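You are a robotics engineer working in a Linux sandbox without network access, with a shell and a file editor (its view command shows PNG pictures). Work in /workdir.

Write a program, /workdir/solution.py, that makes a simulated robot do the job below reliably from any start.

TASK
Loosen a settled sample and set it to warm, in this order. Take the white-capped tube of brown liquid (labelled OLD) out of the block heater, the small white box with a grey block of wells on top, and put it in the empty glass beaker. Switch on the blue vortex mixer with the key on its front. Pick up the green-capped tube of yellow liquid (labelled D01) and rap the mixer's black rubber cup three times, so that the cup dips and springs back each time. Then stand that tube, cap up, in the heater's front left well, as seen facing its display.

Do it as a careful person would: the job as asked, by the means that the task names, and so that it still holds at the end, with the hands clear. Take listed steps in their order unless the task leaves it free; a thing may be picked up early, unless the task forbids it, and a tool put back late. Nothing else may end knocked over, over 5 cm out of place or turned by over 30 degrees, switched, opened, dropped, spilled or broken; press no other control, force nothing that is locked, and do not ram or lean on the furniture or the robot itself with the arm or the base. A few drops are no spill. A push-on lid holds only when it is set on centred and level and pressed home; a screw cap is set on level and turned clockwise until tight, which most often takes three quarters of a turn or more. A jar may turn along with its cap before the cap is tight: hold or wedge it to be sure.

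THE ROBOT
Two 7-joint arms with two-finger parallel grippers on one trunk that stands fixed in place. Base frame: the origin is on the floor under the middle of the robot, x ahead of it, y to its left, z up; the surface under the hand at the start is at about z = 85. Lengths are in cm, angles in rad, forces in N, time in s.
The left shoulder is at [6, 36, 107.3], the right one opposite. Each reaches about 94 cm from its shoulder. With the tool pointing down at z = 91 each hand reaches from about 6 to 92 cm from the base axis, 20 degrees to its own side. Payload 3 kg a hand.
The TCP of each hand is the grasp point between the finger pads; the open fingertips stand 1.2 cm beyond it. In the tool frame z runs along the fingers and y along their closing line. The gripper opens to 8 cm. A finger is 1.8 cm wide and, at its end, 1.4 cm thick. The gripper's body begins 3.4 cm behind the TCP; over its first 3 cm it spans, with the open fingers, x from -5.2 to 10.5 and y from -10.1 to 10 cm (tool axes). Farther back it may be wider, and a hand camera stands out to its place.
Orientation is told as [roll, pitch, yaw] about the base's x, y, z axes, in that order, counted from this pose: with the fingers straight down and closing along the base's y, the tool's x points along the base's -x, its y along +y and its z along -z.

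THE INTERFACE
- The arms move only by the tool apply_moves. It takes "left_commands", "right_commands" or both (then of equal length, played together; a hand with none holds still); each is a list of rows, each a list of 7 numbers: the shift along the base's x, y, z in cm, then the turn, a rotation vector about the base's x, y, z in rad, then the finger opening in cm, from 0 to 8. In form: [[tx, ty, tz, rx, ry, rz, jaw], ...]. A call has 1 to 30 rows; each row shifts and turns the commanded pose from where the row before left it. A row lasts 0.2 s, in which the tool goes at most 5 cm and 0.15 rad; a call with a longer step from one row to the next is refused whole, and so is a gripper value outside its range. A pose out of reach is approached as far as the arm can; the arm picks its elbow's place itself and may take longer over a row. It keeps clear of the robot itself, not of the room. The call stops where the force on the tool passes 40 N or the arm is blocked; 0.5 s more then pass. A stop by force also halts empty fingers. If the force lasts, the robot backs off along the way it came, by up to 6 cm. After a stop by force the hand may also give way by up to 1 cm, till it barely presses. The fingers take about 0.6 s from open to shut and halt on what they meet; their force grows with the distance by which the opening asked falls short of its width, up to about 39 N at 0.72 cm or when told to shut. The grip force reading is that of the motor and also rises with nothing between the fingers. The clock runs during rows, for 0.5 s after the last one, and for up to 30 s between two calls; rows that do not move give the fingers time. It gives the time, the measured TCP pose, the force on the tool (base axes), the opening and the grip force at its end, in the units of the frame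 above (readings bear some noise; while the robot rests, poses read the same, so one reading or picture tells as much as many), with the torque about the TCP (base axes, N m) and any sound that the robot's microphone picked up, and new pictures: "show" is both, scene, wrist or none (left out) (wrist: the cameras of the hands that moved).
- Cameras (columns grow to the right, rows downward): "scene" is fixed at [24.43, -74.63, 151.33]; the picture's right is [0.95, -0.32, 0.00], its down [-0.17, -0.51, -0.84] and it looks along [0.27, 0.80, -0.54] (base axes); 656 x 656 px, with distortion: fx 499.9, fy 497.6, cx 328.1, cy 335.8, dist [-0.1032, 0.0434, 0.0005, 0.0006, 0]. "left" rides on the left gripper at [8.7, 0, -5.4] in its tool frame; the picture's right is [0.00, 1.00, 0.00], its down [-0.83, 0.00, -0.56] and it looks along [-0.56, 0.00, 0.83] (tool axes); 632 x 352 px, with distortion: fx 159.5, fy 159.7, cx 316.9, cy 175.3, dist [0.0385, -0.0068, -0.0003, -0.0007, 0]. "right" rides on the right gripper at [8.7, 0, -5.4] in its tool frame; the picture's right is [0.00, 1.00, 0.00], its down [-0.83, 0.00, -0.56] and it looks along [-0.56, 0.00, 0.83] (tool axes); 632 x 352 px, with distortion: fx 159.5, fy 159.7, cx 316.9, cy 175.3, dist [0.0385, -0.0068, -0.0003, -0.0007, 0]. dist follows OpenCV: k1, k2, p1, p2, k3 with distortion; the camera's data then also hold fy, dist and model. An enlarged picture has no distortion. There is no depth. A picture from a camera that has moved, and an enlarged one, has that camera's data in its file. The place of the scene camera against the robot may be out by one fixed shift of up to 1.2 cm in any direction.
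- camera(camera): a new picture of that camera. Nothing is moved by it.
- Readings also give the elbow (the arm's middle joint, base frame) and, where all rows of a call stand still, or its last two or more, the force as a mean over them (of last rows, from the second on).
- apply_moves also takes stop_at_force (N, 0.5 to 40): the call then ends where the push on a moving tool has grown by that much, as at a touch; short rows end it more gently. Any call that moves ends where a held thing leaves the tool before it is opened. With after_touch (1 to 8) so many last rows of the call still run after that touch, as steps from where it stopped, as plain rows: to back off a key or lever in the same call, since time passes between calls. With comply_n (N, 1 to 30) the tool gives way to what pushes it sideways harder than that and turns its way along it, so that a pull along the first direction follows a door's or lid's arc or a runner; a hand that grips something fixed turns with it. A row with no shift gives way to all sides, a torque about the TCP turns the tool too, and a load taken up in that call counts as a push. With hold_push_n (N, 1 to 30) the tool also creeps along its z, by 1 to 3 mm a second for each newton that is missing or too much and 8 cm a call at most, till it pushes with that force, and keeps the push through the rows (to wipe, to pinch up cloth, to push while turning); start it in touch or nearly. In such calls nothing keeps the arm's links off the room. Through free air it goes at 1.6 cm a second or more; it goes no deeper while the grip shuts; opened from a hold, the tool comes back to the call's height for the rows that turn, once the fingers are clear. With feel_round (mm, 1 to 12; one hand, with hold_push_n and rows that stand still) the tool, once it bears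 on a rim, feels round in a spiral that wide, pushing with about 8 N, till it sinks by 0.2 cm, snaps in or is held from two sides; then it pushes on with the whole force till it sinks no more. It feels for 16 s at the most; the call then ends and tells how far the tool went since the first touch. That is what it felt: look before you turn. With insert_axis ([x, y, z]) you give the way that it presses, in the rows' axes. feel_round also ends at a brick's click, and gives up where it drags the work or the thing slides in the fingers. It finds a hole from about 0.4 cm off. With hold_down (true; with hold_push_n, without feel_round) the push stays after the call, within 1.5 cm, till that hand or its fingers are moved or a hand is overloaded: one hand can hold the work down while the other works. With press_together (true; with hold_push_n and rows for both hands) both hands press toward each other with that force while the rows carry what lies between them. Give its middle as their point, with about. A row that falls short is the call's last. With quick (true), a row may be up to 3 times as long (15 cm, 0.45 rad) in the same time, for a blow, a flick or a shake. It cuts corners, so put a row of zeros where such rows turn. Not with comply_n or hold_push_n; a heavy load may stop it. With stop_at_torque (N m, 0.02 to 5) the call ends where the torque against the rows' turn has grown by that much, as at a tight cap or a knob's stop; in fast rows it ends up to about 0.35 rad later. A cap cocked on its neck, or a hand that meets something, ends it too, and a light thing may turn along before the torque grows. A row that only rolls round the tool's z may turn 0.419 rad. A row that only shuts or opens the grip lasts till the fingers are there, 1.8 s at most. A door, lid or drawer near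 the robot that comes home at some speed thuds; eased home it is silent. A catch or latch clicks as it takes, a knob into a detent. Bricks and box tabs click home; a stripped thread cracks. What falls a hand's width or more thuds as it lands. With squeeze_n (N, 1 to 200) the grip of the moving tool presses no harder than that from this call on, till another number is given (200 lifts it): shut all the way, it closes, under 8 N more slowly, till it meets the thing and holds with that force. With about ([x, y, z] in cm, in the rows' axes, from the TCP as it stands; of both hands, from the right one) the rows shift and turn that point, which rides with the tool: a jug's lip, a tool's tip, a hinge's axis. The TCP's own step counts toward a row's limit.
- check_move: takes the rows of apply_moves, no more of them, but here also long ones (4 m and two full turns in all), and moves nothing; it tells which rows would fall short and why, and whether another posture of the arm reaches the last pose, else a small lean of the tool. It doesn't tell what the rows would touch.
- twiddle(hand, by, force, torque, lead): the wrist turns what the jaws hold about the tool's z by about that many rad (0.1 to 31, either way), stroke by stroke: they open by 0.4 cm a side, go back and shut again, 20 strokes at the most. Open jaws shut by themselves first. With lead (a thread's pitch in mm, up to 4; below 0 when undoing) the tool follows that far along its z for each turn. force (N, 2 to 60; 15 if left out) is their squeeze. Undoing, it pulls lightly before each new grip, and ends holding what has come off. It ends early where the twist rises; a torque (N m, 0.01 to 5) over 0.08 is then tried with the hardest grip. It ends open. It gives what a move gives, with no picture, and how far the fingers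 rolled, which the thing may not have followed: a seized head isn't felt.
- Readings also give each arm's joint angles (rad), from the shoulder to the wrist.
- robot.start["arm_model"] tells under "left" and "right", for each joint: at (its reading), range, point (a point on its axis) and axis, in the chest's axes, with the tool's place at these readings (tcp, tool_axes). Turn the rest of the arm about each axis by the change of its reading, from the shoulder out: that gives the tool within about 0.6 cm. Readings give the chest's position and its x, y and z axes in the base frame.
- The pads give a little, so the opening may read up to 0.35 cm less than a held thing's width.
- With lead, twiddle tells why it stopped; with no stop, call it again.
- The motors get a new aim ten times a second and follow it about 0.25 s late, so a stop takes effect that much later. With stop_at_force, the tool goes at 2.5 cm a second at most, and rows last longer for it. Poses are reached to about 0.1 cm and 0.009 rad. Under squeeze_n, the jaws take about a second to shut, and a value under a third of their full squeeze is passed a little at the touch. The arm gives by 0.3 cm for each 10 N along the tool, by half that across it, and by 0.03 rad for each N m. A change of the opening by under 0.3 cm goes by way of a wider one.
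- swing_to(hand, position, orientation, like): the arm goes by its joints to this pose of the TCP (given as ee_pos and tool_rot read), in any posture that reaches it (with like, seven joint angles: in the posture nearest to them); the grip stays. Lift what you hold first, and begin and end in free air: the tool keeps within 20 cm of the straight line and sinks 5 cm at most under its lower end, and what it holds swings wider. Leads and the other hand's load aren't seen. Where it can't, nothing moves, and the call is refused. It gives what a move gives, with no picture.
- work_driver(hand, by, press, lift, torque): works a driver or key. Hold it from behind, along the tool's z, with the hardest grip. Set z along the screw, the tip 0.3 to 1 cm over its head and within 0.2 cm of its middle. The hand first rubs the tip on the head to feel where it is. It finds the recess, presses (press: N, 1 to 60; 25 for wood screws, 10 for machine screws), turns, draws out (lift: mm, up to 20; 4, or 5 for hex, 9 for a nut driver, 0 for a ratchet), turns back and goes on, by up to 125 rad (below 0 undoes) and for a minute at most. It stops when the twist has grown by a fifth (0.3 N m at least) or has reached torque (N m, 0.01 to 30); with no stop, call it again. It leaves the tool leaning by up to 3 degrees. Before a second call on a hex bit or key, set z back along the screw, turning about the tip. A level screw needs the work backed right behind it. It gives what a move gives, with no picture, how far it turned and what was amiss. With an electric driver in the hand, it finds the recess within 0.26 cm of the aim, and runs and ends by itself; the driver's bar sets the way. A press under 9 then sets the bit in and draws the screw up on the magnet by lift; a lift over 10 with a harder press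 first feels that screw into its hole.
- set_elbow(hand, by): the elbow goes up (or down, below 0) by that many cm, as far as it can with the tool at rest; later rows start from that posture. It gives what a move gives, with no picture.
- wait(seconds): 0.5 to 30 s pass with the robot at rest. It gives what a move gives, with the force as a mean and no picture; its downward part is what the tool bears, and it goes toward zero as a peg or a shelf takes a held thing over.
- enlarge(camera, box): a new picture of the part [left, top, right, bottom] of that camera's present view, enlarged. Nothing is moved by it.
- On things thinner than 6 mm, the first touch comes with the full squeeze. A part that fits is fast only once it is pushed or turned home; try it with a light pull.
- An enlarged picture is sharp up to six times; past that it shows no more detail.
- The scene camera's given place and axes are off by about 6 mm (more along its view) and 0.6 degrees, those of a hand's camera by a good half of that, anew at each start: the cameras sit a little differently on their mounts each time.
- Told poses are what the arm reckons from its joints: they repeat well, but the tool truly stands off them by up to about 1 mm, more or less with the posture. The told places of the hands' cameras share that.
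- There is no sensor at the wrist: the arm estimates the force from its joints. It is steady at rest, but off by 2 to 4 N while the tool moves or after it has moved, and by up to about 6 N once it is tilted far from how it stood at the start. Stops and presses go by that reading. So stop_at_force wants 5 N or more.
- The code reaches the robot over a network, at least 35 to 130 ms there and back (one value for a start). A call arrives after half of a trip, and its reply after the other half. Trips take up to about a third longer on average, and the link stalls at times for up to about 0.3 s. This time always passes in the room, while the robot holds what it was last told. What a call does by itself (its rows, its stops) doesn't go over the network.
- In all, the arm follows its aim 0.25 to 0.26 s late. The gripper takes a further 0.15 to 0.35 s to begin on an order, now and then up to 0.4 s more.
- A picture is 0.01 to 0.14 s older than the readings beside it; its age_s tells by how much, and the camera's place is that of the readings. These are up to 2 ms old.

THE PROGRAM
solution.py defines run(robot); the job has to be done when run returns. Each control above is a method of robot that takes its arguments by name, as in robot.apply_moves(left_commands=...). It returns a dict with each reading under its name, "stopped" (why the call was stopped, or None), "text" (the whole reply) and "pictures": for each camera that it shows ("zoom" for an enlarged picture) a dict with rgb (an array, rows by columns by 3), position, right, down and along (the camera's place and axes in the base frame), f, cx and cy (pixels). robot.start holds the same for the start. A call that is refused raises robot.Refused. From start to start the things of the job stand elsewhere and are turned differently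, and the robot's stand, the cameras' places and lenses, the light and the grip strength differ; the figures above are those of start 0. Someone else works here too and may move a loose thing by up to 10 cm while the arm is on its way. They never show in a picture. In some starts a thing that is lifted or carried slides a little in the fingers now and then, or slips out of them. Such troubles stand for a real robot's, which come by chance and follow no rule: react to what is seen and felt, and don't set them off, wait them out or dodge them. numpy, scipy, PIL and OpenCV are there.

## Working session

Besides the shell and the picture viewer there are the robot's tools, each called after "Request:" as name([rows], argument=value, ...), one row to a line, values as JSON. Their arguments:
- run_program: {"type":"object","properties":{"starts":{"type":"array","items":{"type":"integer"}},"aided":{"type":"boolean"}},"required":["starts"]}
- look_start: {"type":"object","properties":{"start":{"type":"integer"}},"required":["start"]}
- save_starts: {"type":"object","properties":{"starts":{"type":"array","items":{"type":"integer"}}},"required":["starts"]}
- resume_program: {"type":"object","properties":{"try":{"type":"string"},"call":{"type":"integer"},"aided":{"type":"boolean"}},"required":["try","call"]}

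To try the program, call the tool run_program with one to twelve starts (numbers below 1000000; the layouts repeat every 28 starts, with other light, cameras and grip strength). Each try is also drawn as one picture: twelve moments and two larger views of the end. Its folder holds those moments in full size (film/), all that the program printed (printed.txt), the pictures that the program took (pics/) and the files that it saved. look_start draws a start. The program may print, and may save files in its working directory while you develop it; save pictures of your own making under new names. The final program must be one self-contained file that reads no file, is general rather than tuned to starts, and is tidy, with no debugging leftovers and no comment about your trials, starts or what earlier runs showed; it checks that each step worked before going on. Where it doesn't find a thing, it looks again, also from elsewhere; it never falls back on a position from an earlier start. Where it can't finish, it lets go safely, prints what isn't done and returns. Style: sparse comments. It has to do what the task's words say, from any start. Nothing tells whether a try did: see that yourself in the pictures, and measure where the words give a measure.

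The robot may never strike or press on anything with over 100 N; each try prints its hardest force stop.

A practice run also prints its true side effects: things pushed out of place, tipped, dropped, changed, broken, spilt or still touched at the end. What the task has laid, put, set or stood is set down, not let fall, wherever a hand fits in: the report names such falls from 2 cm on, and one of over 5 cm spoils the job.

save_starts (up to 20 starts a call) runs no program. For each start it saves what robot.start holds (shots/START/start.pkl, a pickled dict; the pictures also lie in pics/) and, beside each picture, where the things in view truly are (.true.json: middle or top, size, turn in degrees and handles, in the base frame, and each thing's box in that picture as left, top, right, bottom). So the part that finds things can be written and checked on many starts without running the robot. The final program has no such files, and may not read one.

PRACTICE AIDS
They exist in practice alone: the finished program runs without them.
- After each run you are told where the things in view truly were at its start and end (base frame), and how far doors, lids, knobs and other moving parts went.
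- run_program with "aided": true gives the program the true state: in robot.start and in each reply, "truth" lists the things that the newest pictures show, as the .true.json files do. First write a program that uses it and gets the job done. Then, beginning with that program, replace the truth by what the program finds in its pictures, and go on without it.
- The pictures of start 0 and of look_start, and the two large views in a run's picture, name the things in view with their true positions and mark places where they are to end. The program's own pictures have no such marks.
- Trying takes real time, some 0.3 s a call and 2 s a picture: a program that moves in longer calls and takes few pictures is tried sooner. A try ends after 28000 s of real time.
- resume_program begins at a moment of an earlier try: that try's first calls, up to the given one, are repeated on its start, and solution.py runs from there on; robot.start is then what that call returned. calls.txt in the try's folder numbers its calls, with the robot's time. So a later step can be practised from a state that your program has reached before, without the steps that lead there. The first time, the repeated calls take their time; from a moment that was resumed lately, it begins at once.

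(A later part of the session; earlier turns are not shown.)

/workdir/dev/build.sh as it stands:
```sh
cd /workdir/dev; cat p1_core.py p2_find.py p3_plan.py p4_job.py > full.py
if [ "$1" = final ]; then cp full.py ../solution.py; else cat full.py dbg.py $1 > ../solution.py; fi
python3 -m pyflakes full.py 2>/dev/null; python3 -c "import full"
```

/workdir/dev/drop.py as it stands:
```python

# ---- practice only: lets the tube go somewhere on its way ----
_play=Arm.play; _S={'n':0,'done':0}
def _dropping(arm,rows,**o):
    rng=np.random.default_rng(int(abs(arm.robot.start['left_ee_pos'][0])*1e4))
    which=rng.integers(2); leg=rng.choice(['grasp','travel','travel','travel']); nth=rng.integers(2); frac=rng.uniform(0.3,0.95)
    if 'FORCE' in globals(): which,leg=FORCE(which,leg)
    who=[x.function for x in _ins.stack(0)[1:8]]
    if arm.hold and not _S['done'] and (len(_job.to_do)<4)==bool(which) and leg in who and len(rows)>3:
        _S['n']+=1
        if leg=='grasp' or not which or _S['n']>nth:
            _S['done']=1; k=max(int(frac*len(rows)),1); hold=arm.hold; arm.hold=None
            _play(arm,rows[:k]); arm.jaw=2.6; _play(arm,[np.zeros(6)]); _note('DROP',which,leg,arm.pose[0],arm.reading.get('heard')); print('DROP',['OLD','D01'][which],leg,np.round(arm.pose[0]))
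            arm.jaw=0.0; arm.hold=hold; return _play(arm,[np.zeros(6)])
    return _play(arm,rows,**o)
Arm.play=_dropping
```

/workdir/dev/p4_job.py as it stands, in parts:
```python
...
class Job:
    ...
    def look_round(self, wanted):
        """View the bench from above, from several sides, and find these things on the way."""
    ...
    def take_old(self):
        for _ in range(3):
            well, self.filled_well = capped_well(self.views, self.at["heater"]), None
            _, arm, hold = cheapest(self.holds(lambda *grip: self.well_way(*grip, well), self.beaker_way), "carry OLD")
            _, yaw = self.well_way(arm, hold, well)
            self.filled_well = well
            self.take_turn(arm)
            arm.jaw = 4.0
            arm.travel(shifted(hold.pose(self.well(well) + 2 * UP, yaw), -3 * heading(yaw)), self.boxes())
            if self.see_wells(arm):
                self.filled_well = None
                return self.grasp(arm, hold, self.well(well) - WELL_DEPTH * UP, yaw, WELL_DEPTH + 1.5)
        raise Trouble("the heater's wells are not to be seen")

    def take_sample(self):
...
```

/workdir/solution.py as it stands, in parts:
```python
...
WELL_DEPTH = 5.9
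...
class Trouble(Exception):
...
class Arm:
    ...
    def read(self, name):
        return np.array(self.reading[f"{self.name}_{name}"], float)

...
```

Request:
run_program(starts=[5013,5016,5020,5022,5025,5028,5031,5035])

```text
start 5013: the program ran to its end; ended at 127 s after 91 calls; force stops 0; side effects: none; picture: runs/024_start5013/film.png
truly, at the start (base frame, cm): waste tube middle [78.0, -22.5, 98.5], turned -90.0 degrees; lab beaker middle [40.2, -12.1, 89.7], turned -79.0 degrees; vortex mixer key middle [70.9, -8.5, 87.6], slid to -0.0 (shut 0.0, open 0.2); test tube middle [46.1, 5.8, 91.2], turned -90.0 degrees; vortex cup middle [78.0, -8.5, 95.5], slid to -0.0 (shut 0.0, open 0.3); front left heater well top [78.0, -22.5, 92.6], turned -90.0 degrees; cell light button middle [60.8, 29.0, 114.0], slid to -0.0 (shut 0.0, open 0.2); tube cap middle [78.0, -22.5, 104.0], turned -90.0 degrees; tube cap middle [46.1, 5.8, 96.7], turned -90.0 degrees; tube cap middle [56.0, 16.2, 96.7], turned -140.0 degrees; tube cap middle [56.0, 10.0, 96.7], turned -118.0 degrees; bottle cap middle [53.0, -51.0, 97.6], turned -90.0 degrees; stem thermometer middle [82.9, -29.5, 101.4], turned -90.0 degrees; tube cap middle [62.0, 14.1, 96.7], turned -136.0 degrees; tube cap middle [60.0, 5.8, 96.7], turned -43.0 degrees; heater key middle [66.9, -30.7, 88.8], slid to -0.0 (shut 0.0, open 0.2)
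truly, at the end (base frame, cm): waste tube middle [40.2, -12.3, 91.3], turned -67.0 degrees; lab beaker middle [40.2, -12.1, 89.7], turned -80.0 degrees; vortex mixer key middle [70.9, -8.5, 87.6], slid to -0.0 (shut 0.0, open 0.2); test tube middle [78.0, -22.6, 98.5], turned -127.0 degrees; vortex cup middle [78.0, -8.5, 95.5], slid to -0.0 (shut 0.0, open 0.3); front left heater well top [78.0, -22.5, 92.6], turned -90.0 degrees; spray bottle trigger middle [48.3, -62.0, 107.5], turned to -0.0 degrees (shut 0.0, open 20.0); cell light button middle [60.8, 29.0, 114.0], slid to -0.0 (shut 0.0, open 0.2); bottle cap middle [53.0, -51.0, 97.6], turned -90.0 degrees; sponge middle [31.5, -49.5, 86.6]; tube cap middle [40.2, -12.3, 96.8], turned -67.0 degrees; waste bottle middle [53.0, -51.0, 91.7], turned -90.0 degrees; spray bottle middle [52.0, -62.0, 98.5], turned 0.0 degrees; stirring rod middle [30.5, -20.0, 85.3], turned -84.0 degrees; tube cap middle [56.0, 16.2, 96.7], turned -140.0 degrees; centrifuge start key middle [62.8, -54.5, 94.0], slid to -0.0 (shut 0.0, open 0.2)
truly, parts that move: vortex mixer key slides from 0 (shut) to 2 (open) mm: -0 at the start, -0 to -0 on the way, -0 at the end; vortex cup slides from 0 (shut) to 3 (open) mm: -0 at the start, -0 to -0 on the way, -0 at the end; cell light button slides from 0 (shut) to 2 (open) mm: -0 at the start, -0 to -0 on the way, -0 at the end; heater key slides from 0 (shut) to 2 (open) mm: -0 at the start, -0 to -0 on the way, -0 at the end; spray bottle trigger turns from 0 (shut) to 20 (open) degrees: -0 at the start, -0 to -0 on the way, -0 at the end; centrifuge lid turns from 0 (shut) to 95 (open) degrees: -0 at the start, -0 to -0 on the way, -0 at the end; centrifuge start key slides from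 0 (shut) to 2 (open) mm: -0 at the start, -0 to -0 on the way, -0 at the end; dispenser plunger slides from 0 (shut) to 28 (open) mm: -0 at the start, -0 to -0 on the way, -0 at the end
hook beaker [ 1.7 -6.3]
hook heater [-6.5  0.7]
All steps are done.

start 5016: the program ran to its end; ended at 103 s after 77 calls; force stops 0; side effects: none; picture: runs/024_start5016/film.png
truly, at the start (base frame, cm): waste tube middle [78.0, -22.5, 98.5], turned -90.0 degrees; lab beaker middle [54.8, -38.7, 89.7], turned -23.0 degrees; vortex mixer key middle [70.9, -8.5, 87.6], slid to -0.0 (shut 0.0, open 0.2); test tube middle [46.1, 5.8, 91.2], turned -90.0 degrees; vortex cup middle [78.0, -8.5, 95.5], slid to -0.0 (shut 0.0, open 0.3); front left heater well top [78.0, -22.5, 92.6], turned -90.0 degrees; tube cap middle [46.1, 5.8, 96.7], turned -90.0 degrees; cell light button middle [60.9, 29.0, 114.0], slid to -0.0 (shut 0.0, open 0.2); tube cap middle [56.0, 9.9, 96.7], turned -118.0 degrees; tube cap middle [56.0, 16.2, 96.7], turned -140.0 degrees; tube cap middle [60.0, 5.8, 96.7], turned -43.0 degrees; tube cap middle [62.0, 14.1, 96.7], turned -136.0 degrees; empty tube middle [56.0, 9.9, 91.2], turned -118.0 degrees; empty tube middle [56.0, 16.2, 91.2], turned -140.0 degrees; empty tube middle [60.0, 5.8, 91.2], turned -43.0 degrees; balance tube middle [62.0, 14.1, 91.2], turned -136.0 degrees
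truly, at the end (base frame, cm): waste tube middle [54.9, -38.7, 91.3], turned -155.0 degrees; lab beaker middle [54.8, -38.8, 89.7], turned -23.0 degrees; vortex mixer key middle [70.9, -8.5, 87.6], slid to -0.0 (shut 0.0, open 0.2); test tube middle [78.1, -22.6, 98.5], turned -127.0 degrees; vortex cup middle [78.0, -8.5, 95.5], slid to -0.0 (shut 0.0, open 0.3); front left heater well top [78.0, -22.5, 92.6], turned -90.0 degrees; spray bottle trigger middle [48.3, -62.0, 107.5], turned to -0.0 degrees (shut 0.0, open 20.0); cell light button middle [60.9, 29.0, 114.0], slid to -0.0 (shut 0.0, open 0.2); bottle cap middle [53.0, -51.0, 97.6], turned -90.0 degrees; tube cap middle [54.9, -38.7, 96.8], turned -155.0 degrees; sponge middle [31.5, -49.5, 86.6]; waste bottle middle [53.0, -51.0, 91.7], turned -90.0 degrees; spray bottle middle [52.0, -62.0, 98.5], turned 0.0 degrees; tube cap middle [56.0, 16.2, 96.7], turned -140.0 degrees; stirring rod middle [30.5, -20.0, 85.3], turned -84.0 degrees; centrifuge start key middle [62.8, -54.5, 94.0], slid to -0.0 (shut 0.0, open 0.2)
truly, parts that move: vortex mixer key slides from 0 (shut) to 2 (open) mm: -0 at the start, -0 to -0 on the way, -0 at the end; vortex cup slides from 0 (shut) to 3 (open) mm: -0 at the start, -0 to -0 on the way, -0 at the end; cell light button slides from 0 (shut) to 2 (open) mm: -0 at the start, -0 to -0 on the way, -0 at the end; spray bottle trigger turns from 0 (shut) to 20 (open) degrees: -0 at the start, -0 to -0 on the way, -0 at the end; heater key slides from 0 (shut) to 2 (open) mm: -0 at the start, -0 to -0 on the way, -0 at the end; centrifuge lid turns from 0 (shut) to 95 (open) degrees: -0 at the start, -0 to -0 on the way, -0 at the end; centrifuge start key slides from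 0 (shut) to 2 (open) mm: -0 at the start, -0 to -0 on the way, -0 at the end; dispenser plunger slides from 0 (shut) to 28 (open) mm: -0 at the start, -0 to -0 on the way, -0 at the end
hook beaker [4.6 4. ]
All steps are done.

start 5020: the program ran to its end; ended at 108 s after 90 calls; force stops 0; side effects: none; picture: runs/024_start5020/film.png
truly, at the start (base frame, cm): waste tube middle [78.0, -27.5, 98.5], turned -90.0 degrees; lab beaker middle [52.2, -34.3, 89.7], turned -118.0 degrees; vortex mixer key middle [70.9, -13.5, 87.6], slid to -0.0 (shut 0.0, open 0.2); test tube middle [46.1, 0.8, 91.2], turned -90.0 degrees; vortex cup middle [78.0, -13.5, 95.5], slid to -0.0 (shut 0.0, open 0.3); front left heater well top [78.0, -27.5, 92.6], turned -90.0 degrees; cell light button middle [60.8, 24.0, 114.0], slid to -0.0 (shut 0.0, open 0.2); tube cap middle [56.0, 11.2, 96.7], turned -140.0 degrees; tube cap middle [56.0, 5.0, 96.7], turned -118.0 degrees; tube cap middle [62.0, 9.1, 96.7], turned -136.0 degrees; tube cap middle [46.1, 0.8, 96.7], turned -90.0 degrees; tube cap middle [78.0, -27.5, 104.0], turned -90.0 degrees; tube cap middle [60.0, 0.8, 96.7], turned -43.0 degrees; bottle cap middle [53.0, -56.0, 97.6], turned -90.0 degrees; empty tube middle [56.0, 11.2, 91.2], turned -140.0 degrees; heater key middle [66.9, -35.7, 88.8], slid to -0.0 (shut 0.0, open 0.2)
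truly, at the end (base frame, cm): waste tube middle [51.9, -34.3, 91.3], turned -95.0 degrees; lab beaker middle [52.2, -34.3, 89.7], turned -118.0 degrees; vortex mixer key middle [70.9, -13.5, 87.6], slid to -0.0 (shut 0.0, open 0.2); test tube middle [78.0, -27.6, 98.5], turned -126.0 degrees; vortex cup middle [78.0, -13.5, 95.5], slid to -0.0 (shut 0.0, open 0.3); front left heater well top [78.0, -27.5, 92.6], turned -90.0 degrees; tube cap middle [51.9, -34.3, 96.8], turned -95.0 degrees; cell light button middle [60.8, 24.0, 114.0], slid to -0.0 (shut 0.0, open 0.2); spray bottle trigger middle [48.3, -67.0, 107.5], turned to -0.0 degrees (shut 0.0, open 20.0); bottle cap middle [53.0, -56.0, 97.6], turned -90.0 degrees; sponge middle [31.5, -54.5, 86.6]; stirring rod middle [30.5, -25.0, 85.3], turned -84.0 degrees; waste bottle middle [53.0, -56.0, 91.7], turned -90.0 degrees; spray bottle middle [52.0, -67.0, 98.5], turned 0.0 degrees
truly, parts that move: vortex mixer key slides from 0 (shut) to 2 (open) mm: -0 at the start, -0 to -0 on the way, -0 at the end; vortex cup slides from 0 (shut) to 3 (open) mm: -0 at the start, -0 to -0 on the way, -0 at the end; cell light button slides from 0 (shut) to 2 (open) mm: -0 at the start, -0 to -0 on the way, -0 at the end; heater key slides from 0 (shut) to 2 (open) mm: -0 at the start, -0 to -0 on the way, -0 at the end; spray bottle trigger turns from 0 (shut) to 20 (open) degrees: -0 at the start, -0 to -0 on the way, -0 at the end; centrifuge start key slides from 0 (shut) to 2 (open) mm: -0 at the start, -0 to -0 on the way, -0 at the end; centrifuge lid turns from 0 (shut) to 95 (open) degrees: -0 at the start, -0 to -0 on the way, -0 at the end; dispenser plunger slides from 0 (shut) to 28 (open) mm: -0 at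 the start, -0 to -0 on the way, -0 at the end
hook beaker [1.6 9.7]
hook sample [-6.1 -5.6]
hook mixer [ 5.1 -3.7]
All steps are done.

start 5022: the program ran to its end; ended at 126 s after 94 calls; force stops 0; side effects: none; picture: runs/024_start5022/film.png
truly, at the start (base frame, cm): waste tube middle [83.0, -17.5, 98.5], turned -90.0 degrees; lab beaker middle [51.1, -25.1, 89.7], turned -155.0 degrees; vortex mixer key middle [75.9, -3.5, 87.6], slid to -0.0 (shut 0.0, open 0.2); test tube middle [51.1, 10.8, 91.2], turned -90.0 degrees; vortex cup middle [83.0, -3.5, 95.5], slid to -0.0 (shut 0.0, open 0.3); front left heater well top [83.0, -17.5, 92.6], turned -90.0 degrees; cell light button middle [65.8, 34.0, 114.0], slid to -0.0 (shut 0.0, open 0.2); tube cap middle [61.0, 21.2, 96.7], turned -140.0 degrees; tube cap middle [61.0, 15.0, 96.7], turned -118.0 degrees; tube cap middle [67.0, 19.1, 96.7], turned -136.0 degrees; tube cap middle [65.0, 10.8, 96.7], turned -43.0 degrees; tube cap middle [51.1, 10.8, 96.7], turned -90.0 degrees; empty tube middle [61.0, 21.2, 91.2], turned -140.0 degrees; empty tube middle [61.0, 15.0, 91.2], turned -118.0 degrees; balance tube middle [67.0, 19.1, 91.2], turned -136.0 degrees; bottle cap middle [58.0, -46.0, 97.6], turned -90.0 degrees
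truly, at the end (base frame, cm): waste tube middle [51.0, -25.1, 91.3], turned -90.0 degrees; lab beaker middle [51.1, -25.1, 89.7], turned -155.0 degrees; vortex mixer key middle [75.9, -3.5, 87.6], slid to -0.0 (shut 0.0, open 0.2); test tube middle [82.9, -17.6, 98.5], turned -123.0 degrees; vortex cup middle [83.0, -3.5, 95.5], slid to -0.0 (shut 0.0, open 0.3); front left heater well top [83.0, -17.5, 92.6], turned -90.0 degrees; spray bottle trigger middle [53.3, -57.0, 107.5], turned to -0.0 degrees (shut 0.0, open 20.0); cell light button middle [65.8, 34.0, 114.0], slid to -0.0 (shut 0.0, open 0.2); tube cap middle [51.0, -25.1, 96.8], turned -90.0 degrees; bottle cap middle [58.0, -46.0, 97.6], turned -90.0 degrees; sponge middle [36.5, -44.5, 86.6]; spray bottle middle [57.0, -57.0, 98.5], turned 0.0 degrees; waste bottle middle [58.0, -46.0, 91.7], turned -90.0 degrees; tube cap middle [61.0, 21.2, 96.7], turned -140.0 degrees
truly, parts that move: vortex mixer key slides from 0 (shut) to 2 (open) mm: -0 at the start, -0 to -0 on the way, -0 at the end; vortex cup slides from 0 (shut) to 3 (open) mm: -0 at the start, -0 to -0 on the way, -0 at the end; cell light button slides from 0 (shut) to 2 (open) mm: -0 at the start, -0 to -0 on the way, -0 at the end; spray bottle trigger turns from 0 (shut) to 20 (open) degrees: -0 at the start, -0 to -0 on the way, -0 at the end; centrifuge lid turns from 0 (shut) to 95 (open) degrees: -0 at the start, -0 to -0 on the way, -0 at the end; centrifuge start key slides from 0 (shut) to 2 (open) mm: -0 at the start, -0 to -0 on the way, -0 at the end; centrifuge stop key slides from 0 (shut) to 2 (open) mm: -0 at the start, -0 to -0 on the way, -0 at the end; heater key slides from 0 (shut) to 2 (open) mm: -0 at the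 start, -0 to -0 on the way, -0 at the end
hook beaker [5.5 4.6]
hook heater [3.4 2.5]
All steps are done.

start 5025: the program ran to its end; ended at 115 s after 89 calls; force stops 0; side effects: none; picture: runs/024_start5025/film.png
truly, at the start (base frame, cm): waste tube middle [78.0, -12.5, 98.5], turned -90.0 degrees; lab beaker middle [53.6, -15.5, 89.7], turned -3.0 degrees; vortex mixer key middle [70.9, 1.5, 87.6], slid to -0.0 (shut 0.0, open 0.2); test tube middle [46.1, 15.8, 91.2], turned -90.0 degrees; vortex cup middle [78.0, 1.5, 95.5], slid to -0.0 (shut 0.0, open 0.3); front left heater well top [78.0, -12.5, 92.6], turned -90.0 degrees; cell light button middle [60.8, 39.0, 114.0], slid to -0.0 (shut 0.0, open 0.2); bottle cap middle [53.0, -41.0, 97.6], turned -90.0 degrees; tube cap middle [78.0, -12.5, 104.0], turned -90.0 degrees; tube cap middle [56.0, 20.0, 96.7], turned -118.0 degrees; tube cap middle [60.0, 15.8, 96.7], turned -43.0 degrees; centrifuge lid middle [77.8, -41.0, 102.8], turned to -0.0 degrees (shut 0.0, open 95.0); stem thermometer middle [82.9, -19.5, 101.4], turned -90.0 degrees; tube cap middle [62.0, 24.1, 96.7], turned -136.0 degrees; tube cap middle [56.0, 26.2, 96.7], turned -140.0 degrees; centrifuge start key middle [62.8, -44.5, 94.0], slid to -0.0 (shut 0.0, open 0.2)
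truly, at the end (base frame, cm): waste tube middle [53.6, -15.4, 91.3], turned -84.0 degrees; lab beaker middle [53.7, -15.6, 89.7], turned -4.0 degrees; vortex mixer key middle [70.9, 1.5, 87.6], slid to -0.0 (shut 0.0, open 0.2); test tube middle [78.0, -12.6, 98.5], turned -126.0 degrees; vortex cup middle [78.0, 1.5, 95.5], slid to -0.0 (shut 0.0, open 0.3); front left heater well top [78.0, -12.5, 92.6], turned -90.0 degrees; spray bottle trigger middle [48.3, -52.0, 107.5], turned to -0.0 degrees (shut 0.0, open 20.0); cell light button middle [60.8, 39.0, 114.0], slid to -0.0 (shut 0.0, open 0.2); bottle cap middle [53.0, -41.0, 97.6], turned -90.0 degrees; sponge middle [31.5, -39.5, 86.6]; spray bottle middle [52.0, -52.0, 98.5], turned 0.0 degrees; tube cap middle [56.0, 26.2, 96.7], turned -140.0 degrees; waste bottle middle [53.0, -41.0, 91.7], turned -90.0 degrees; tube cap middle [56.0, 20.0, 96.7], turned -118.0 degrees; tube cap middle [53.6, -15.4, 96.8], turned -84.0 degrees; empty tube middle [56.0, 26.2, 91.2], turned -140.0 degrees
truly, parts that move: vortex mixer key slides from 0 (shut) to 2 (open) mm: -0 at the start, -0 to -0 on the way, -0 at the end; vortex cup slides from 0 (shut) to 3 (open) mm: -0 at the start, -0 to -0 on the way, -0 at the end; cell light button slides from 0 (shut) to 2 (open) mm: -0 at the start, -0 to -0 on the way, -0 at the end; centrifuge lid turns from 0 (shut) to 95 (open) degrees: -0 at the start, -0 to -0 on the way, -0 at the end; centrifuge start key slides from 0 (shut) to 2 (open) mm: -0 at the start, -0 to -0 on the way, -0 at the end; spray bottle trigger turns from 0 (shut) to 20 (open) degrees: -0 at the start, -0 to -0 on the way, -0 at the end; heater key slides from 0 (shut) to 2 (open) mm: -0 at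 the start, -0 to -0 on the way, -0 at the end; centrifuge stop key slides from 0 (shut) to 2 (open) mm: -0 at the start, -0 to -0 on the way, -0 at the end
hook beaker [-0.6  8.3]
hook mixer [-6.6 -2.5]
All steps are done.

start 5028: the program ran to its end; ended at 102 s after 87 calls; force stops 0; side effects: none; picture: runs/024_start5028/film.png
truly, at the start (base frame, cm): waste tube middle [78.0, -22.5, 98.5], turned -90.0 degrees; lab beaker middle [51.1, -17.0, 89.7], turned -34.0 degrees; vortex mixer key middle [70.9, -8.5, 87.6], slid to -0.0 (shut 0.0, open 0.2); test tube middle [46.1, 5.8, 91.2], turned -90.0 degrees; vortex cup middle [78.0, -8.5, 95.5], slid to -0.0 (shut 0.0, open 0.3); front left heater well top [78.0, -22.5, 92.6], turned -90.0 degrees; cell light button middle [60.8, 29.0, 114.0], slid to -0.0 (shut 0.0, open 0.2); tube cap middle [46.1, 5.8, 96.7], turned -90.0 degrees; tube cap middle [56.0, 16.2, 96.7], turned -140.0 degrees; tube cap middle [56.0, 10.0, 96.7], turned -118.0 degrees; bottle cap middle [53.0, -51.0, 97.6], turned -90.0 degrees; tube cap middle [62.0, 14.1, 96.7], turned -136.0 degrees; tube cap middle [60.0, 5.8, 96.7], turned -43.0 degrees; spray bottle trigger middle [48.3, -62.0, 107.5], turned to -0.0 degrees (shut 0.0, open 20.0); tube cap middle [78.0, -22.5, 104.0], turned -90.0 degrees; empty tube middle [56.0, 16.2, 91.2], turned -140.0 degrees
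truly, at the end (base frame, cm): waste tube middle [51.3, -17.2, 91.3], turned -79.0 degrees; lab beaker middle [51.1, -17.0, 89.7], turned -34.0 degrees; vortex mixer key middle [70.9, -8.5, 87.6], slid to -0.0 (shut 0.0, open 0.2); test tube middle [78.1, -22.6, 98.5], turned -127.0 degrees; vortex cup middle [78.0, -8.5, 95.5], slid to -0.0 (shut 0.0, open 0.3); front left heater well top [78.0, -22.5, 92.6], turned -90.0 degrees; spray bottle trigger middle [48.3, -62.0, 107.5], turned to -0.0 degrees (shut 0.0, open 20.0); cell light button middle [60.8, 29.0, 114.0], slid to -0.0 (shut 0.0, open 0.2); bottle cap middle [53.0, -51.0, 97.6], turned -90.0 degrees; sponge middle [31.5, -49.5, 86.6]; tube cap middle [51.3, -17.2, 96.8], turned -79.0 degrees; waste bottle middle [53.0, -51.0, 91.7], turned -90.0 degrees; spray bottle middle [52.0, -62.0, 98.5], turned 0.0 degrees; tube cap middle [56.0, 16.2, 96.7], turned -140.0 degrees; stirring rod middle [30.5, -20.0, 85.3], turned -84.0 degrees; centrifuge start key middle [62.8, -54.5, 94.0], slid to -0.0 (shut 0.0, open 0.2)
truly, parts that move: vortex mixer key slides from 0 (shut) to 2 (open) mm: -0 at the start, -0 to -0 on the way, -0 at the end; vortex cup slides from 0 (shut) to 3 (open) mm: -0 at the start, -0 to -0 on the way, -0 at the end; cell light button slides from 0 (shut) to 2 (open) mm: -0 at the start, -0 to -0 on the way, -0 at the end; spray bottle trigger turns from 0 (shut) to 20 (open) degrees: -0 at the start, -0 to -0 on the way, -0 at the end; centrifuge lid turns from 0 (shut) to 95 (open) degrees: -0 at the start, -0 to -0 on the way, -0 at the end; centrifuge start key slides from 0 (shut) to 2 (open) mm: -0 at the start, -0 to -0 on the way, -0 at the end; heater key slides from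 0 (shut) to 2 (open) mm: -0 at the start, -0 to -0 on the way, -0 at the end; dispenser plunger slides from 0 (shut) to 28 (open) mm: -0 at the start, -0 to -0 on the way, -0 at the end
hook beaker [1.6 9.7]
hook sample [-6.1 -5.6]
hook mixer [ 5.1 -3.7]
All steps are done.

start 5031: the program ran to its end; ended at 133 s after 96 calls; force stops 0; side effects: none; picture: runs/024_start5031/film.png
truly, at the start (base frame, cm): waste tube middle [83.0, -22.5, 98.5], turned -90.0 degrees; lab beaker middle [52.3, -14.3, 89.7], turned -154.0 degrees; vortex mixer key middle [75.9, -8.5, 87.6], slid to -0.0 (shut 0.0, open 0.2); test tube middle [51.1, 5.8, 91.2], turned -90.0 degrees; vortex cup middle [83.0, -8.5, 95.5], slid to -0.0 (shut 0.0, open 0.3); front left heater well top [83.0, -22.5, 92.6], turned -90.0 degrees; tube cap middle [61.0, 16.2, 96.7], turned -140.0 degrees; tube cap middle [61.0, 9.9, 96.7], turned -118.0 degrees; tube cap middle [51.1, 5.8, 96.7], turned -90.0 degrees; tube cap middle [67.0, 14.1, 96.7], turned -136.0 degrees; tube cap middle [65.0, 5.8, 96.7], turned -43.0 degrees; empty tube middle [61.0, 16.2, 91.2], turned -140.0 degrees; empty tube middle [61.0, 9.9, 91.2], turned -118.0 degrees; balance tube middle [67.0, 14.1, 91.2], turned -136.0 degrees; empty tube middle [65.0, 5.8, 91.2], turned -43.0 degrees; test-tube rack middle [62.0, 11.0, 88.5], turned -90.0 degrees
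truly, at the end (base frame, cm): waste tube middle [52.1, -14.4, 91.3], turned -75.0 degrees; lab beaker middle [52.3, -14.4, 89.7], turned -155.0 degrees; vortex mixer key middle [75.9, -8.5, 87.6], slid to -0.0 (shut 0.0, open 0.2); test tube middle [82.9, -22.6, 98.5], turned -123.0 degrees; vortex cup middle [83.0, -8.5, 95.5], slid to -0.0 (shut 0.0, open 0.3); front left heater well top [83.0, -22.5, 92.6], turned -90.0 degrees; spray bottle trigger middle [53.3, -62.0, 107.5], turned to -0.0 degrees (shut 0.0, open 20.0); cell light button middle [65.9, 29.0, 114.0], slid to -0.0 (shut 0.0, open 0.2); bottle cap middle [58.0, -51.0, 97.6], turned -90.0 degrees; sponge middle [36.5, -49.5, 86.6]; tube cap middle [52.1, -14.4, 96.8], turned -75.0 degrees; stirring rod middle [35.5, -20.0, 85.3], turned -84.0 degrees; waste bottle middle [58.0, -51.0, 91.7], turned -90.0 degrees; spray bottle middle [57.0, -62.0, 98.5], turned 0.0 degrees
truly, parts that move: vortex mixer key slides from 0 (shut) to 2 (open) mm: -0 at the start, -0 to -0 on the way, -0 at the end; vortex cup slides from 0 (shut) to 3 (open) mm: -0 at the start, -0 to -0 on the way, -0 at the end; heater key slides from 0 (shut) to 2 (open) mm: -0 at the start, -0 to -0 on the way, -0 at the end; spray bottle trigger turns from 0 (shut) to 20 (open) degrees: -0 at the start, -0 to -0 on the way, -0 at the end; cell light button slides from 0 (shut) to 2 (open) mm: -0 at the start, -0 to -0 on the way, -0 at the end; centrifuge lid turns from 0 (shut) to 95 (open) degrees: -0 at the start, -0 to -0 on the way, -0 at the end; centrifuge start key slides from 0 (shut) to 2 (open) mm: -0 at the start, -0 to -0 on the way, -0 at the end; top drawer slides from 0 (shut) to 475 (open) mm: 0 at the start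, 0 to 0 on the way, 0 at the end
hook beaker [ 4.  -4.4]
hook sample [ 4.6 -2.2]
hook heater [-1.5  2.7]
All steps are done.

start 5035: the program ran to its end; ended at 130 s after 89 calls; force stops 0; side effects: none; picture: runs/024_start5035/film.png
truly, at the start (base frame, cm): waste tube middle [78.0, -27.5, 98.5], turned -90.0 degrees; lab beaker middle [50.6, -27.8, 89.7], turned 4.0 degrees; vortex mixer key middle [70.9, -13.5, 87.6], slid to -0.0 (shut 0.0, open 0.2); test tube middle [46.1, 0.8, 91.2], turned -90.0 degrees; vortex cup middle [78.0, -13.5, 95.5], slid to -0.0 (shut 0.0, open 0.3); front left heater well top [78.0, -27.5, 92.6], turned -90.0 degrees; cell light button middle [60.8, 24.0, 114.0], slid to -0.0 (shut 0.0, open 0.2); spray bottle trigger middle [48.3, -67.0, 107.5], turned to -0.0 degrees (shut 0.0, open 20.0); bottle cap middle [53.0, -56.0, 97.6], turned -90.0 degrees; tube cap middle [56.0, 5.0, 96.7], turned -118.0 degrees; tube cap middle [56.0, 11.2, 96.7], turned -140.0 degrees; tube cap middle [46.1, 0.8, 96.7], turned -90.0 degrees; tube cap middle [60.0, 0.8, 96.7], turned -43.0 degrees; tube cap middle [62.0, 9.1, 96.7], turned -136.0 degrees; centrifuge lid middle [77.8, -56.0, 102.8], turned to -0.0 degrees (shut 0.0, open 95.0); centrifuge start key middle [62.8, -59.5, 94.0], slid to -0.0 (shut 0.0, open 0.2)
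truly, at the end (base frame, cm): waste tube middle [50.8, -27.8, 91.3], turned -87.0 degrees; lab beaker middle [50.7, -27.8, 89.7], turned 4.0 degrees; vortex mixer key middle [70.9, -13.5, 87.6], slid to -0.0 (shut 0.0, open 0.2); test tube middle [77.9, -27.6, 98.5], turned -125.0 degrees; vortex cup middle [78.0, -13.5, 95.5], slid to -0.0 (shut 0.0, open 0.3); front left heater well top [78.0, -27.5, 92.6], turned -90.0 degrees; cell light button middle [60.8, 24.0, 114.0], slid to -0.0 (shut 0.0, open 0.2); tube cap middle [50.8, -27.8, 96.8], turned -87.0 degrees; spray bottle trigger middle [48.3, -67.0, 107.5], turned to -0.0 degrees (shut 0.0, open 20.0); bottle cap middle [53.0, -56.0, 97.6], turned -90.0 degrees; sponge middle [31.5, -54.5, 86.6]; stirring rod middle [30.5, -25.0, 85.3], turned -84.0 degrees; waste bottle middle [53.0, -56.0, 91.7], turned -90.0 degrees; spray bottle middle [52.0, -67.0, 98.5], turned 0.0 degrees
truly, parts that move: vortex mixer key slides from 0 (shut) to 2 (open) mm: -0 at the start, -0 to -0 on the way, -0 at the end; vortex cup slides from 0 (shut) to 3 (open) mm: -0 at the start, -0 to -0 on the way, -0 at the end; cell light button slides from 0 (shut) to 2 (open) mm: -0 at the start, -0 to -0 on the way, -0 at the end; spray bottle trigger turns from 0 (shut) to 20 (open) degrees: -0 at the start, -0 to -0 on the way, -0 at the end; centrifuge lid turns from 0 (shut) to 95 (open) degrees: -0 at the start, -0 to -0 on the way, -0 at the end; centrifuge start key slides from 0 (shut) to 2 (open) mm: -0 at the start, -0 to -0 on the way, -0 at the end; centrifuge stop key slides from 0 (shut) to 2 (open) mm: -0 at the start, -0 to -0 on the way, -0 at the end; heater key slides from 0 (shut) to 2 (open) mm: -0 at the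 start, -0 to -0 on the way, -0 at the end
hook beaker [-5.6  1.8]
hook sample [8.7 3.9]
All steps are done.
```

```bash
cd /workdir/dev; python3 a3.py 024 | sed 's/lim.*\[.s/[ s/'; grep -c "capped_well -> 0" ../runs/024*/log.txt | tr '\n' ' '; grep -H "capped_well -> [1-5]" ../runs/024*/log.txt; sh build.sh drop.py
```

```text
024_start5013 1 gap (2.4, 'left', 57, 'attempt') [ s1', 'r1', 'r1', 'r1'] ['F', 'T'] False
024_start5016 4 gap (7.6, 'right', 71, 'release') [ s1', 'r1', 'r1', 'r1'] ['F', 'T'] False
024_start5020 8 gap (8.0, 'right', 84, 'release') [ s1', 'r1', 'r1', 'r1'] ['F', 'T'] False
024_start5022 10 gap (2.7, 'left', 60, 'attempt') [ s1', 'r1', 'r1', 'r1'] ['F', 'T'] False
024_start5025 13 gap (2.9, 'left', 55, 'attempt') [ s1', 'r1', 'r1', 'r1'] ['F', 'T'] False
024_start5028 16 gap (4.1, 'right', 52, 'attempt') [ s1', 'r1', 'r1', 'r1'] ['F', 'T'] False
024_start5031 19 gap (2.6, 'left', 55, 'travel') [ s1', 'r1', 'r1', 'r1'] ['F', 'T'] False
024_start5035 23 gap (2.9, 'left', 51, 'attempt') [ s1', 'r1', 'r1', 'r1'] ['F', 'T'] False
../runs/024_start5013/log.txt:1 ../runs/024_start5016/log.txt:1 ../runs/024_start5020/log.txt:1 ../runs/024_start5022/log.txt:1 ../runs/024_start5025/log.txt:1 ../runs/024_start5028/log.txt:1 ../runs/024_start5031/log.txt:1 ../runs/024_start5035/log.txt:1 ../runs/024_start5013/log.txt:    capped_well -> 4
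../runs/024_start5022/log.txt:    capped_well -> 5
../runs/024_start5031/log.txt:    capped_well -> 1
```

Request:
run_program(starts=[1012,1021,1013,1016])

```text
start 1012: the program ran to its end; ended at 86 s after 72 calls; force stops 0; side effects: none; picture: runs/025_start1012/film.png
truly, at the start (base frame, cm): waste tube middle [78.0, -22.5, 98.5], turned -90.0 degrees; lab beaker middle [54.8, -38.7, 89.7], turned -23.0 degrees; vortex mixer key middle [70.9, -8.5, 87.6], slid to -0.0 (shut 0.0, open 0.2); test tube middle [46.1, 5.8, 91.2], turned -90.0 degrees; vortex cup middle [78.0, -8.5, 95.5], slid to -0.0 (shut 0.0, open 0.3); front left heater well top [78.0, -22.5, 92.6], turned -90.0 degrees; cell light button middle [60.8, 29.0, 114.0], slid to -0.0 (shut 0.0, open 0.2); tube cap middle [62.0, 14.1, 96.7], turned -136.0 degrees; tube cap middle [60.0, 5.8, 96.7], turned -43.0 degrees; tube cap middle [56.0, 16.2, 96.7], turned -140.0 degrees; tube cap middle [56.0, 10.0, 96.7], turned -118.0 degrees; bottle cap middle [53.0, -51.0, 97.6], turned -90.0 degrees; spray bottle trigger middle [48.3, -62.0, 107.5], turned to -0.0 degrees (shut 0.0, open 20.0); balance tube middle [62.0, 14.1, 91.2], turned -136.0 degrees; empty tube middle [60.0, 5.8, 91.2], turned -43.0 degrees; empty tube middle [56.0, 16.2, 91.2], turned -140.0 degrees
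truly, at the end (base frame, cm): waste tube middle [62.5, -30.8, 85.9], turned 160.0 degrees; lab beaker middle [54.8, -38.7, 89.7], turned -23.0 degrees; vortex mixer key middle [70.9, -8.5, 87.6], slid to -0.0 (shut 0.0, open 0.2); test tube middle [46.1, 5.8, 91.2], turned -90.0 degrees; vortex cup middle [78.0, -8.5, 95.5], slid to -0.0 (shut 0.0, open 0.3); front left heater well top [78.0, -22.5, 92.6], turned -90.0 degrees; spray bottle trigger middle [48.3, -62.0, 107.5], turned to -0.0 degrees (shut 0.0, open 20.0); cell light button middle [60.8, 29.0, 114.0], slid to -0.0 (shut 0.0, open 0.2); bottle cap middle [53.0, -51.0, 97.6], turned -90.0 degrees; sponge middle [31.5, -49.5, 86.6]; waste bottle middle [53.0, -51.0, 91.7], turned -90.0 degrees; spray bottle middle [52.0, -62.0, 98.5], turned 0.0 degrees; stirring rod middle [30.5, -20.0, 85.3], turned -84.0 degrees; tube cap middle [56.0, 16.2, 96.7], turned -140.0 degrees; centrifuge start key middle [62.8, -54.5, 94.0], slid to -0.0 (shut 0.0, open 0.2)
truly, parts that move: vortex mixer key slides from 0 (shut) to 2 (open) mm: -0 at the start, -0 to -0 on the way, -0 at the end; vortex cup slides from 0 (shut) to 3 (open) mm: -0 at the start, -0 to -0 on the way, -0 at the end; cell light button slides from 0 (shut) to 2 (open) mm: -0 at the start, -0 to -0 on the way, -0 at the end; spray bottle trigger turns from 0 (shut) to 20 (open) degrees: -0 at the start, -0 to -0 on the way, -0 at the end; centrifuge start key slides from 0 (shut) to 2 (open) mm: -0 at the start, -0 to -0 on the way, -0 at the end; centrifuge lid turns from 0 (shut) to 95 (open) degrees: -0 at the start, -0 to -0 on the way, -0 at the end; centrifuge stop key slides from 0 (shut) to 2 (open) mm: -0 at the start, -0 to -0 on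 the way, -0 at the end; heater key slides from 0 (shut) to 2 (open) mm: -0 at the start, -0 to -0 on the way, -0 at the end
DROP OLD travel [ 59. -36. 107.]
Trying again: the tube has slipped out of the fingers.
Trying again: no hand can reach the fallen tube.
Trying again: no hand can reach the fallen tube.
Giving up: no hand can reach the fallen tube.
Not done: put the OLD tube in the beaker; switch on the mixer; rap the cup three times with D01; stand D01 in the front left well.

start 1021: the program ran to its end; ended at 146 s after 105 calls; force stops 0; side effects: none; picture: runs/025_start1021/film.png
truly, at the start (base frame, cm): waste tube middle [78.0, -12.5, 98.5], turned -90.0 degrees; lab beaker middle [53.6, -15.5, 89.7], turned -4.0 degrees; vortex mixer key middle [70.9, 1.5, 87.6], slid to -0.0 (shut 0.0, open 0.2); test tube middle [46.1, 15.8, 91.2], turned -90.0 degrees; vortex cup middle [78.0, 1.5, 95.5], slid to -0.0 (shut 0.0, open 0.3); front left heater well top [78.0, -12.5, 92.6], turned -90.0 degrees; cell light button middle [60.9, 39.0, 114.0], slid to -0.0 (shut 0.0, open 0.2); tube cap middle [56.0, 26.2, 96.7], turned -140.0 degrees; tube cap middle [56.0, 19.9, 96.7], turned -118.0 degrees; tube cap middle [62.0, 24.1, 96.7], turned -136.0 degrees; tube cap middle [60.0, 15.8, 96.7], turned -43.0 degrees; tube cap middle [46.1, 15.8, 96.7], turned -90.0 degrees; empty tube middle [56.0, 26.2, 91.2], turned -140.0 degrees; empty tube middle [56.0, 19.9, 91.2], turned -118.0 degrees; balance tube middle [62.0, 24.1, 91.2], turned -136.0 degrees; empty tube middle [60.0, 15.8, 91.2], turned -43.0 degrees
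truly, at the end (base frame, cm): waste tube middle [53.8, -15.5, 91.3], turned -84.0 degrees; lab beaker middle [53.6, -15.4, 89.7], turned -3.0 degrees; vortex mixer key middle [70.9, 1.5, 87.6], slid to -0.0 (shut 0.0, open 0.2); test tube middle [77.9, -12.6, 98.5], turned -158.0 degrees; vortex cup middle [78.0, 1.5, 95.5], slid to -0.0 (shut 0.0, open 0.3); front left heater well top [78.0, -12.5, 92.6], turned -90.0 degrees; spray bottle trigger middle [48.3, -52.0, 107.5], turned to -0.0 degrees (shut 0.0, open 20.0); cell light button middle [60.9, 39.0, 114.0], slid to -0.0 (shut 0.0, open 0.2); bottle cap middle [53.0, -41.0, 97.6], turned -90.0 degrees; sponge middle [31.5, -39.5, 86.6]; spray bottle middle [52.0, -52.0, 98.5], turned 0.0 degrees; tube cap middle [56.0, 26.2, 96.7], turned -140.0 degrees; waste bottle middle [53.0, -41.0, 91.7], turned -90.0 degrees; tube cap middle [56.0, 19.9, 96.7], turned -118.0 degrees; tube cap middle [53.8, -15.5, 96.8], turned -84.0 degrees; empty tube middle [56.0, 26.2, 91.2], turned -140.0 degrees
truly, parts that move: vortex mixer key slides from 0 (shut) to 2 (open) mm: -0 at the start, -0 to -0 on the way, -0 at the end; vortex cup slides from 0 (shut) to 3 (open) mm: -0 at the start, -0 to -0 on the way, -0 at the end; cell light button slides from 0 (shut) to 2 (open) mm: -0 at the start, -0 to -0 on the way, -0 at the end; spray bottle trigger turns from 0 (shut) to 20 (open) degrees: -0 at the start, -0 to -0 on the way, -0 at the end; centrifuge start key slides from 0 (shut) to 2 (open) mm: -0 at the start, -0 to -0 on the way, -0 at the end; heater key slides from 0 (shut) to 2 (open) mm: -0 at the start, -0 to -0 on the way, -0 at the end; centrifuge lid turns from 0 (shut) to 95 (open) degrees: -0 at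 the start, -0 to -0 on the way, -0 at the end; centrifuge stop key slides from 0 (shut) to 2 (open) mm: -0 at the start, -0 to -0 on the way, -0 at the end
DROP D01 travel [ 60.  10. 108.]
Trying again: the tube has slipped out of the fingers.
All steps are done.

start 1013: the program ran to its end; ended at 126 s after 98 calls; force stops 0; side effects: none; picture: runs/025_start1013/film.png
truly, at the start (base frame, cm): waste tube middle [78.0, -22.5, 98.5], turned -90.0 degrees; lab beaker middle [53.8, -5.0, 89.7], turned 113.0 degrees; vortex mixer key middle [70.9, -8.5, 87.6], slid to -0.0 (shut 0.0, open 0.2); test tube middle [46.1, 5.8, 91.2], turned -90.0 degrees; vortex cup middle [78.0, -8.5, 95.5], slid to -0.0 (shut 0.0, open 0.3); front left heater well top [78.0, -22.5, 92.6], turned -90.0 degrees; cell light button middle [60.9, 29.0, 114.0], slid to -0.0 (shut 0.0, open 0.2); tube cap middle [56.0, 16.2, 96.7], turned -140.0 degrees; tube cap middle [56.0, 9.9, 96.7], turned -118.0 degrees; tube cap middle [62.0, 14.1, 96.7], turned -136.0 degrees; tube cap middle [60.0, 5.8, 96.7], turned -43.0 degrees; tube cap middle [46.1, 5.8, 96.7], turned -90.0 degrees; empty tube middle [56.0, 16.2, 91.2], turned -140.0 degrees; empty tube middle [56.0, 9.9, 91.2], turned -118.0 degrees; balance tube middle [62.0, 14.1, 91.2], turned -136.0 degrees; empty tube middle [60.0, 5.8, 91.2], turned -43.0 degrees
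truly, at the end (base frame, cm): waste tube middle [53.7, -5.1, 91.3], turned -64.0 degrees; lab beaker middle [53.9, -5.0, 89.7], turned 113.0 degrees; vortex mixer key middle [70.9, -8.5, 87.6], slid to -0.0 (shut 0.0, open 0.2); test tube middle [78.0, -22.5, 98.5], turned -94.0 degrees; vortex cup middle [78.0, -8.5, 95.5], slid to -0.0 (shut 0.0, open 0.3); front left heater well top [78.0, -22.5, 92.6], turned -90.0 degrees; spray bottle trigger middle [48.3, -62.0, 107.5], turned to -0.0 degrees (shut 0.0, open 20.0); cell light button middle [60.9, 29.0, 114.0], slid to -0.0 (shut 0.0, open 0.2); bottle cap middle [53.0, -51.0, 97.6], turned -90.0 degrees; sponge middle [31.5, -49.5, 86.6]; waste bottle middle [53.0, -51.0, 91.7], turned -90.0 degrees; spray bottle middle [52.0, -62.0, 98.5], turned 0.0 degrees; stirring rod middle [30.5, -20.0, 85.3], turned -84.0 degrees; tube cap middle [56.0, 16.2, 96.7], turned -140.0 degrees; centrifuge start key middle [62.8, -54.5, 94.0], slid to -0.0 (shut 0.0, open 0.2)
truly, parts that move: vortex mixer key slides from 0 (shut) to 2 (open) mm: -0 at the start, -0 to -0 on the way, -0 at the end; vortex cup slides from 0 (shut) to 3 (open) mm: -0 at the start, -0 to -0 on the way, -0 at the end; cell light button slides from 0 (shut) to 2 (open) mm: -0 at the start, -0 to -0 on the way, -0 at the end; heater key slides from 0 (shut) to 2 (open) mm: -0 at the start, -0 to -0 on the way, -0 at the end; spray bottle trigger turns from 0 (shut) to 20 (open) degrees: -0 at the start, -0 to -0 on the way, -0 at the end; centrifuge start key slides from 0 (shut) to 2 (open) mm: -0 at the start, -0 to -0 on the way, -0 at the end; centrifuge lid turns from 0 (shut) to 95 (open) degrees: -0 at the start, -0 to -0 on the way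, -0 at the end; dispenser plunger slides from 0 (shut) to 28 (open) mm: -0 at the start, -0 to -0 on the way, -0 at the end
DROP OLD grasp [ 78. -23. 108.]
Trying again: the tube has slipped out of the fingers.
All steps are done.

start 1016: the program ran to its end; ended at 149 s after 103 calls; force stops 0; side effects: none; picture: runs/025_start1016/film.png
truly, at the start (base frame, cm): waste tube middle [78.0, -27.5, 98.5], turned -90.0 degrees; lab beaker middle [52.2, -34.4, 89.7], turned -118.0 degrees; vortex mixer key middle [70.9, -13.5, 87.6], slid to -0.0 (shut 0.0, open 0.2); test tube middle [46.1, 0.8, 91.2], turned -90.0 degrees; vortex cup middle [78.0, -13.5, 95.5], slid to -0.0 (shut 0.0, open 0.3); front left heater well top [78.0, -27.5, 92.6], turned -90.0 degrees; cell light button middle [60.9, 24.0, 114.0], slid to -0.0 (shut 0.0, open 0.2); tube cap middle [46.1, 0.8, 96.7], turned -90.0 degrees; tube cap middle [56.0, 4.9, 96.7], turned -118.0 degrees; tube cap middle [56.0, 11.2, 96.7], turned -140.0 degrees; tube cap middle [60.0, 0.8, 96.7], turned -43.0 degrees; tube cap middle [62.0, 9.1, 96.7], turned -136.0 degrees; empty tube middle [56.0, 4.9, 91.2], turned -118.0 degrees; empty tube middle [56.0, 11.2, 91.2], turned -140.0 degrees; empty tube middle [60.0, 0.8, 91.2], turned -43.0 degrees; balance tube middle [62.0, 9.1, 91.2], turned -136.0 degrees
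truly, at the end (base frame, cm): waste tube middle [52.0, -34.3, 91.3], turned -95.0 degrees; lab beaker middle [52.2, -34.3, 89.7], turned -118.0 degrees; vortex mixer key middle [70.9, -13.5, 87.6], slid to -0.0 (shut 0.0, open 0.2); test tube middle [77.9, -27.6, 98.5], turned -157.0 degrees; vortex cup middle [78.0, -13.5, 95.5], slid to -0.0 (shut 0.0, open 0.3); front left heater well top [78.0, -27.5, 92.6], turned -90.0 degrees; tube cap middle [52.0, -34.3, 96.8], turned -95.0 degrees; cell light button middle [60.9, 24.0, 114.0], slid to -0.0 (shut 0.0, open 0.2); spray bottle trigger middle [48.3, -67.0, 107.5], turned to -0.0 degrees (shut 0.0, open 20.0); bottle cap middle [53.0, -56.0, 97.6], turned -90.0 degrees; sponge middle [31.5, -54.5, 86.6]; stirring rod middle [30.5, -25.0, 85.3], turned -84.0 degrees; waste bottle middle [53.0, -56.0, 91.7], turned -90.0 degrees; spray bottle middle [52.0, -67.0, 98.5], turned 0.0 degrees
truly, parts that move: vortex mixer key slides from 0 (shut) to 2 (open) mm: -0 at the start, -0 to -0 on the way, -0 at the end; vortex cup slides from 0 (shut) to 3 (open) mm: -0 at the start, -0 to -0 on the way, -0 at the end; cell light button slides from 0 (shut) to 2 (open) mm: -0 at the start, -0 to -0 on the way, -0 at the end; spray bottle trigger turns from 0 (shut) to 20 (open) degrees: -0 at the start, -0 to -0 on the way, -0 at the end; heater key slides from 0 (shut) to 2 (open) mm: -0 at the start, -0 to -0 on the way, -0 at the end; centrifuge start key slides from 0 (shut) to 2 (open) mm: -0 at the start, -0 to -0 on the way, -0 at the end; centrifuge lid turns from 0 (shut) to 95 (open) degrees: -0 at the start, -0 to -0 on the way, -0 at the end; dispenser plunger slides from 0 (shut) to 28 (open) mm: -0 at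 the start, -0 to -0 on the way, -0 at the end
DROP D01 travel [ 62.  -6. 108.]
Trying again: the tube has slipped out of the fingers.
All steps are done.
```

```bash
cd /workdir/dev; python3 - <<'E'
def sub(f,a,b):
    s=open(f).read(); assert s.count(a)==1,(f,a,s.count(a)); open(f,'w').write(s.replace(a,b))
sub('p4_job.py','''yaw, WELL_DEPTH + 1.5)
        raise Trouble("the heater's wells''','''yaw, WELL_DEPTH + 1.5)
            self.look_round(["heater"])
        raise Trouble("the heater's wells''')
E
sh build.sh final; cd ..; wc solution.py; awk 'length>120{print FILENAME": "FNR": "length}' solution.py; python3 - <<'E'
import ast,re
s=open('/workdir/solution.py').read(); t=ast.parse(s)
names=[n.name for n in ast.walk(t) if isinstance(n,(ast.FunctionDef,ast.ClassDef))]
names+=[x.id for n in t.body if isinstance(n,ast.Assign) for tg in n.targets for x in ast.walk(tg) if isinstance(x,ast.Name)]
names+=list({n.attr for n in ast.walk(t) if isinstance(n,ast.Attribute) and isinstance(n.ctx,ast.Store)})
print('used once:',[n for n in names if len(re.findall(r'\b'+n+r'\b',s))<2])
print([l.strip() for l in s.split('\n') if '#' in l])
print(re.findall(r'open\(|pickle|truth|import \w+|print\(.*',s))
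E
python3 -m pyflakes solution.py; sed -n 1,12p runs/024_start5016/calls.txt | cut -c1-200
```

```text
 1241  7003 57724 solution.py
solution.py: 225: 123
solution.py: 289: 121
solution.py: 574: 126
solution.py: 968: 121
solution.py: 975: 122
used once: ['run']
['# The hand, in tool axes.', '# The things, each in its own axes: x away from its front, z up from its foot.', '# Colour that a larger thing accounts for is no sign of another one.', "# The cones of sight overlap most widely at the thing's true height.", 'self.hand = self.home = None  # the arm that has taken a tube which is not yet in its place, and from where', '# Looking', "# Choosing how to reach: each way is a cost, followed by what sets the hand's pose", '# Taking a tube and letting it go', '# The steps', '# The fingertips are inside the rim: opened wider, they would wedge in the beaker.']
['import itertools', 'import suppress', 'import cv2', 'import numpy', 'import ndimage', 'import least_squares', 'import Rotation', 'print(f"Trying again: {trouble}.")', 'print(f"Giving up: {trouble}.")', 'print(f"Not done: {\'; \'.join(job.to_do)}." if job.to_do else "All steps are done.")']
1 1.2 s apply_moves
2 2.7 s apply_moves
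3 3.5 s apply_moves
4 3.5 s enlarge
5 5.9 s apply_moves
6 5.9 s camera
7 8.9 s apply_moves
8 10.2 s apply_moves
9 11.7 s apply_moves
10 12.5 s apply_moves
11 12.6 s enlarge
12 14.7 s apply_moves
python3.13: No module named pyflakes
```

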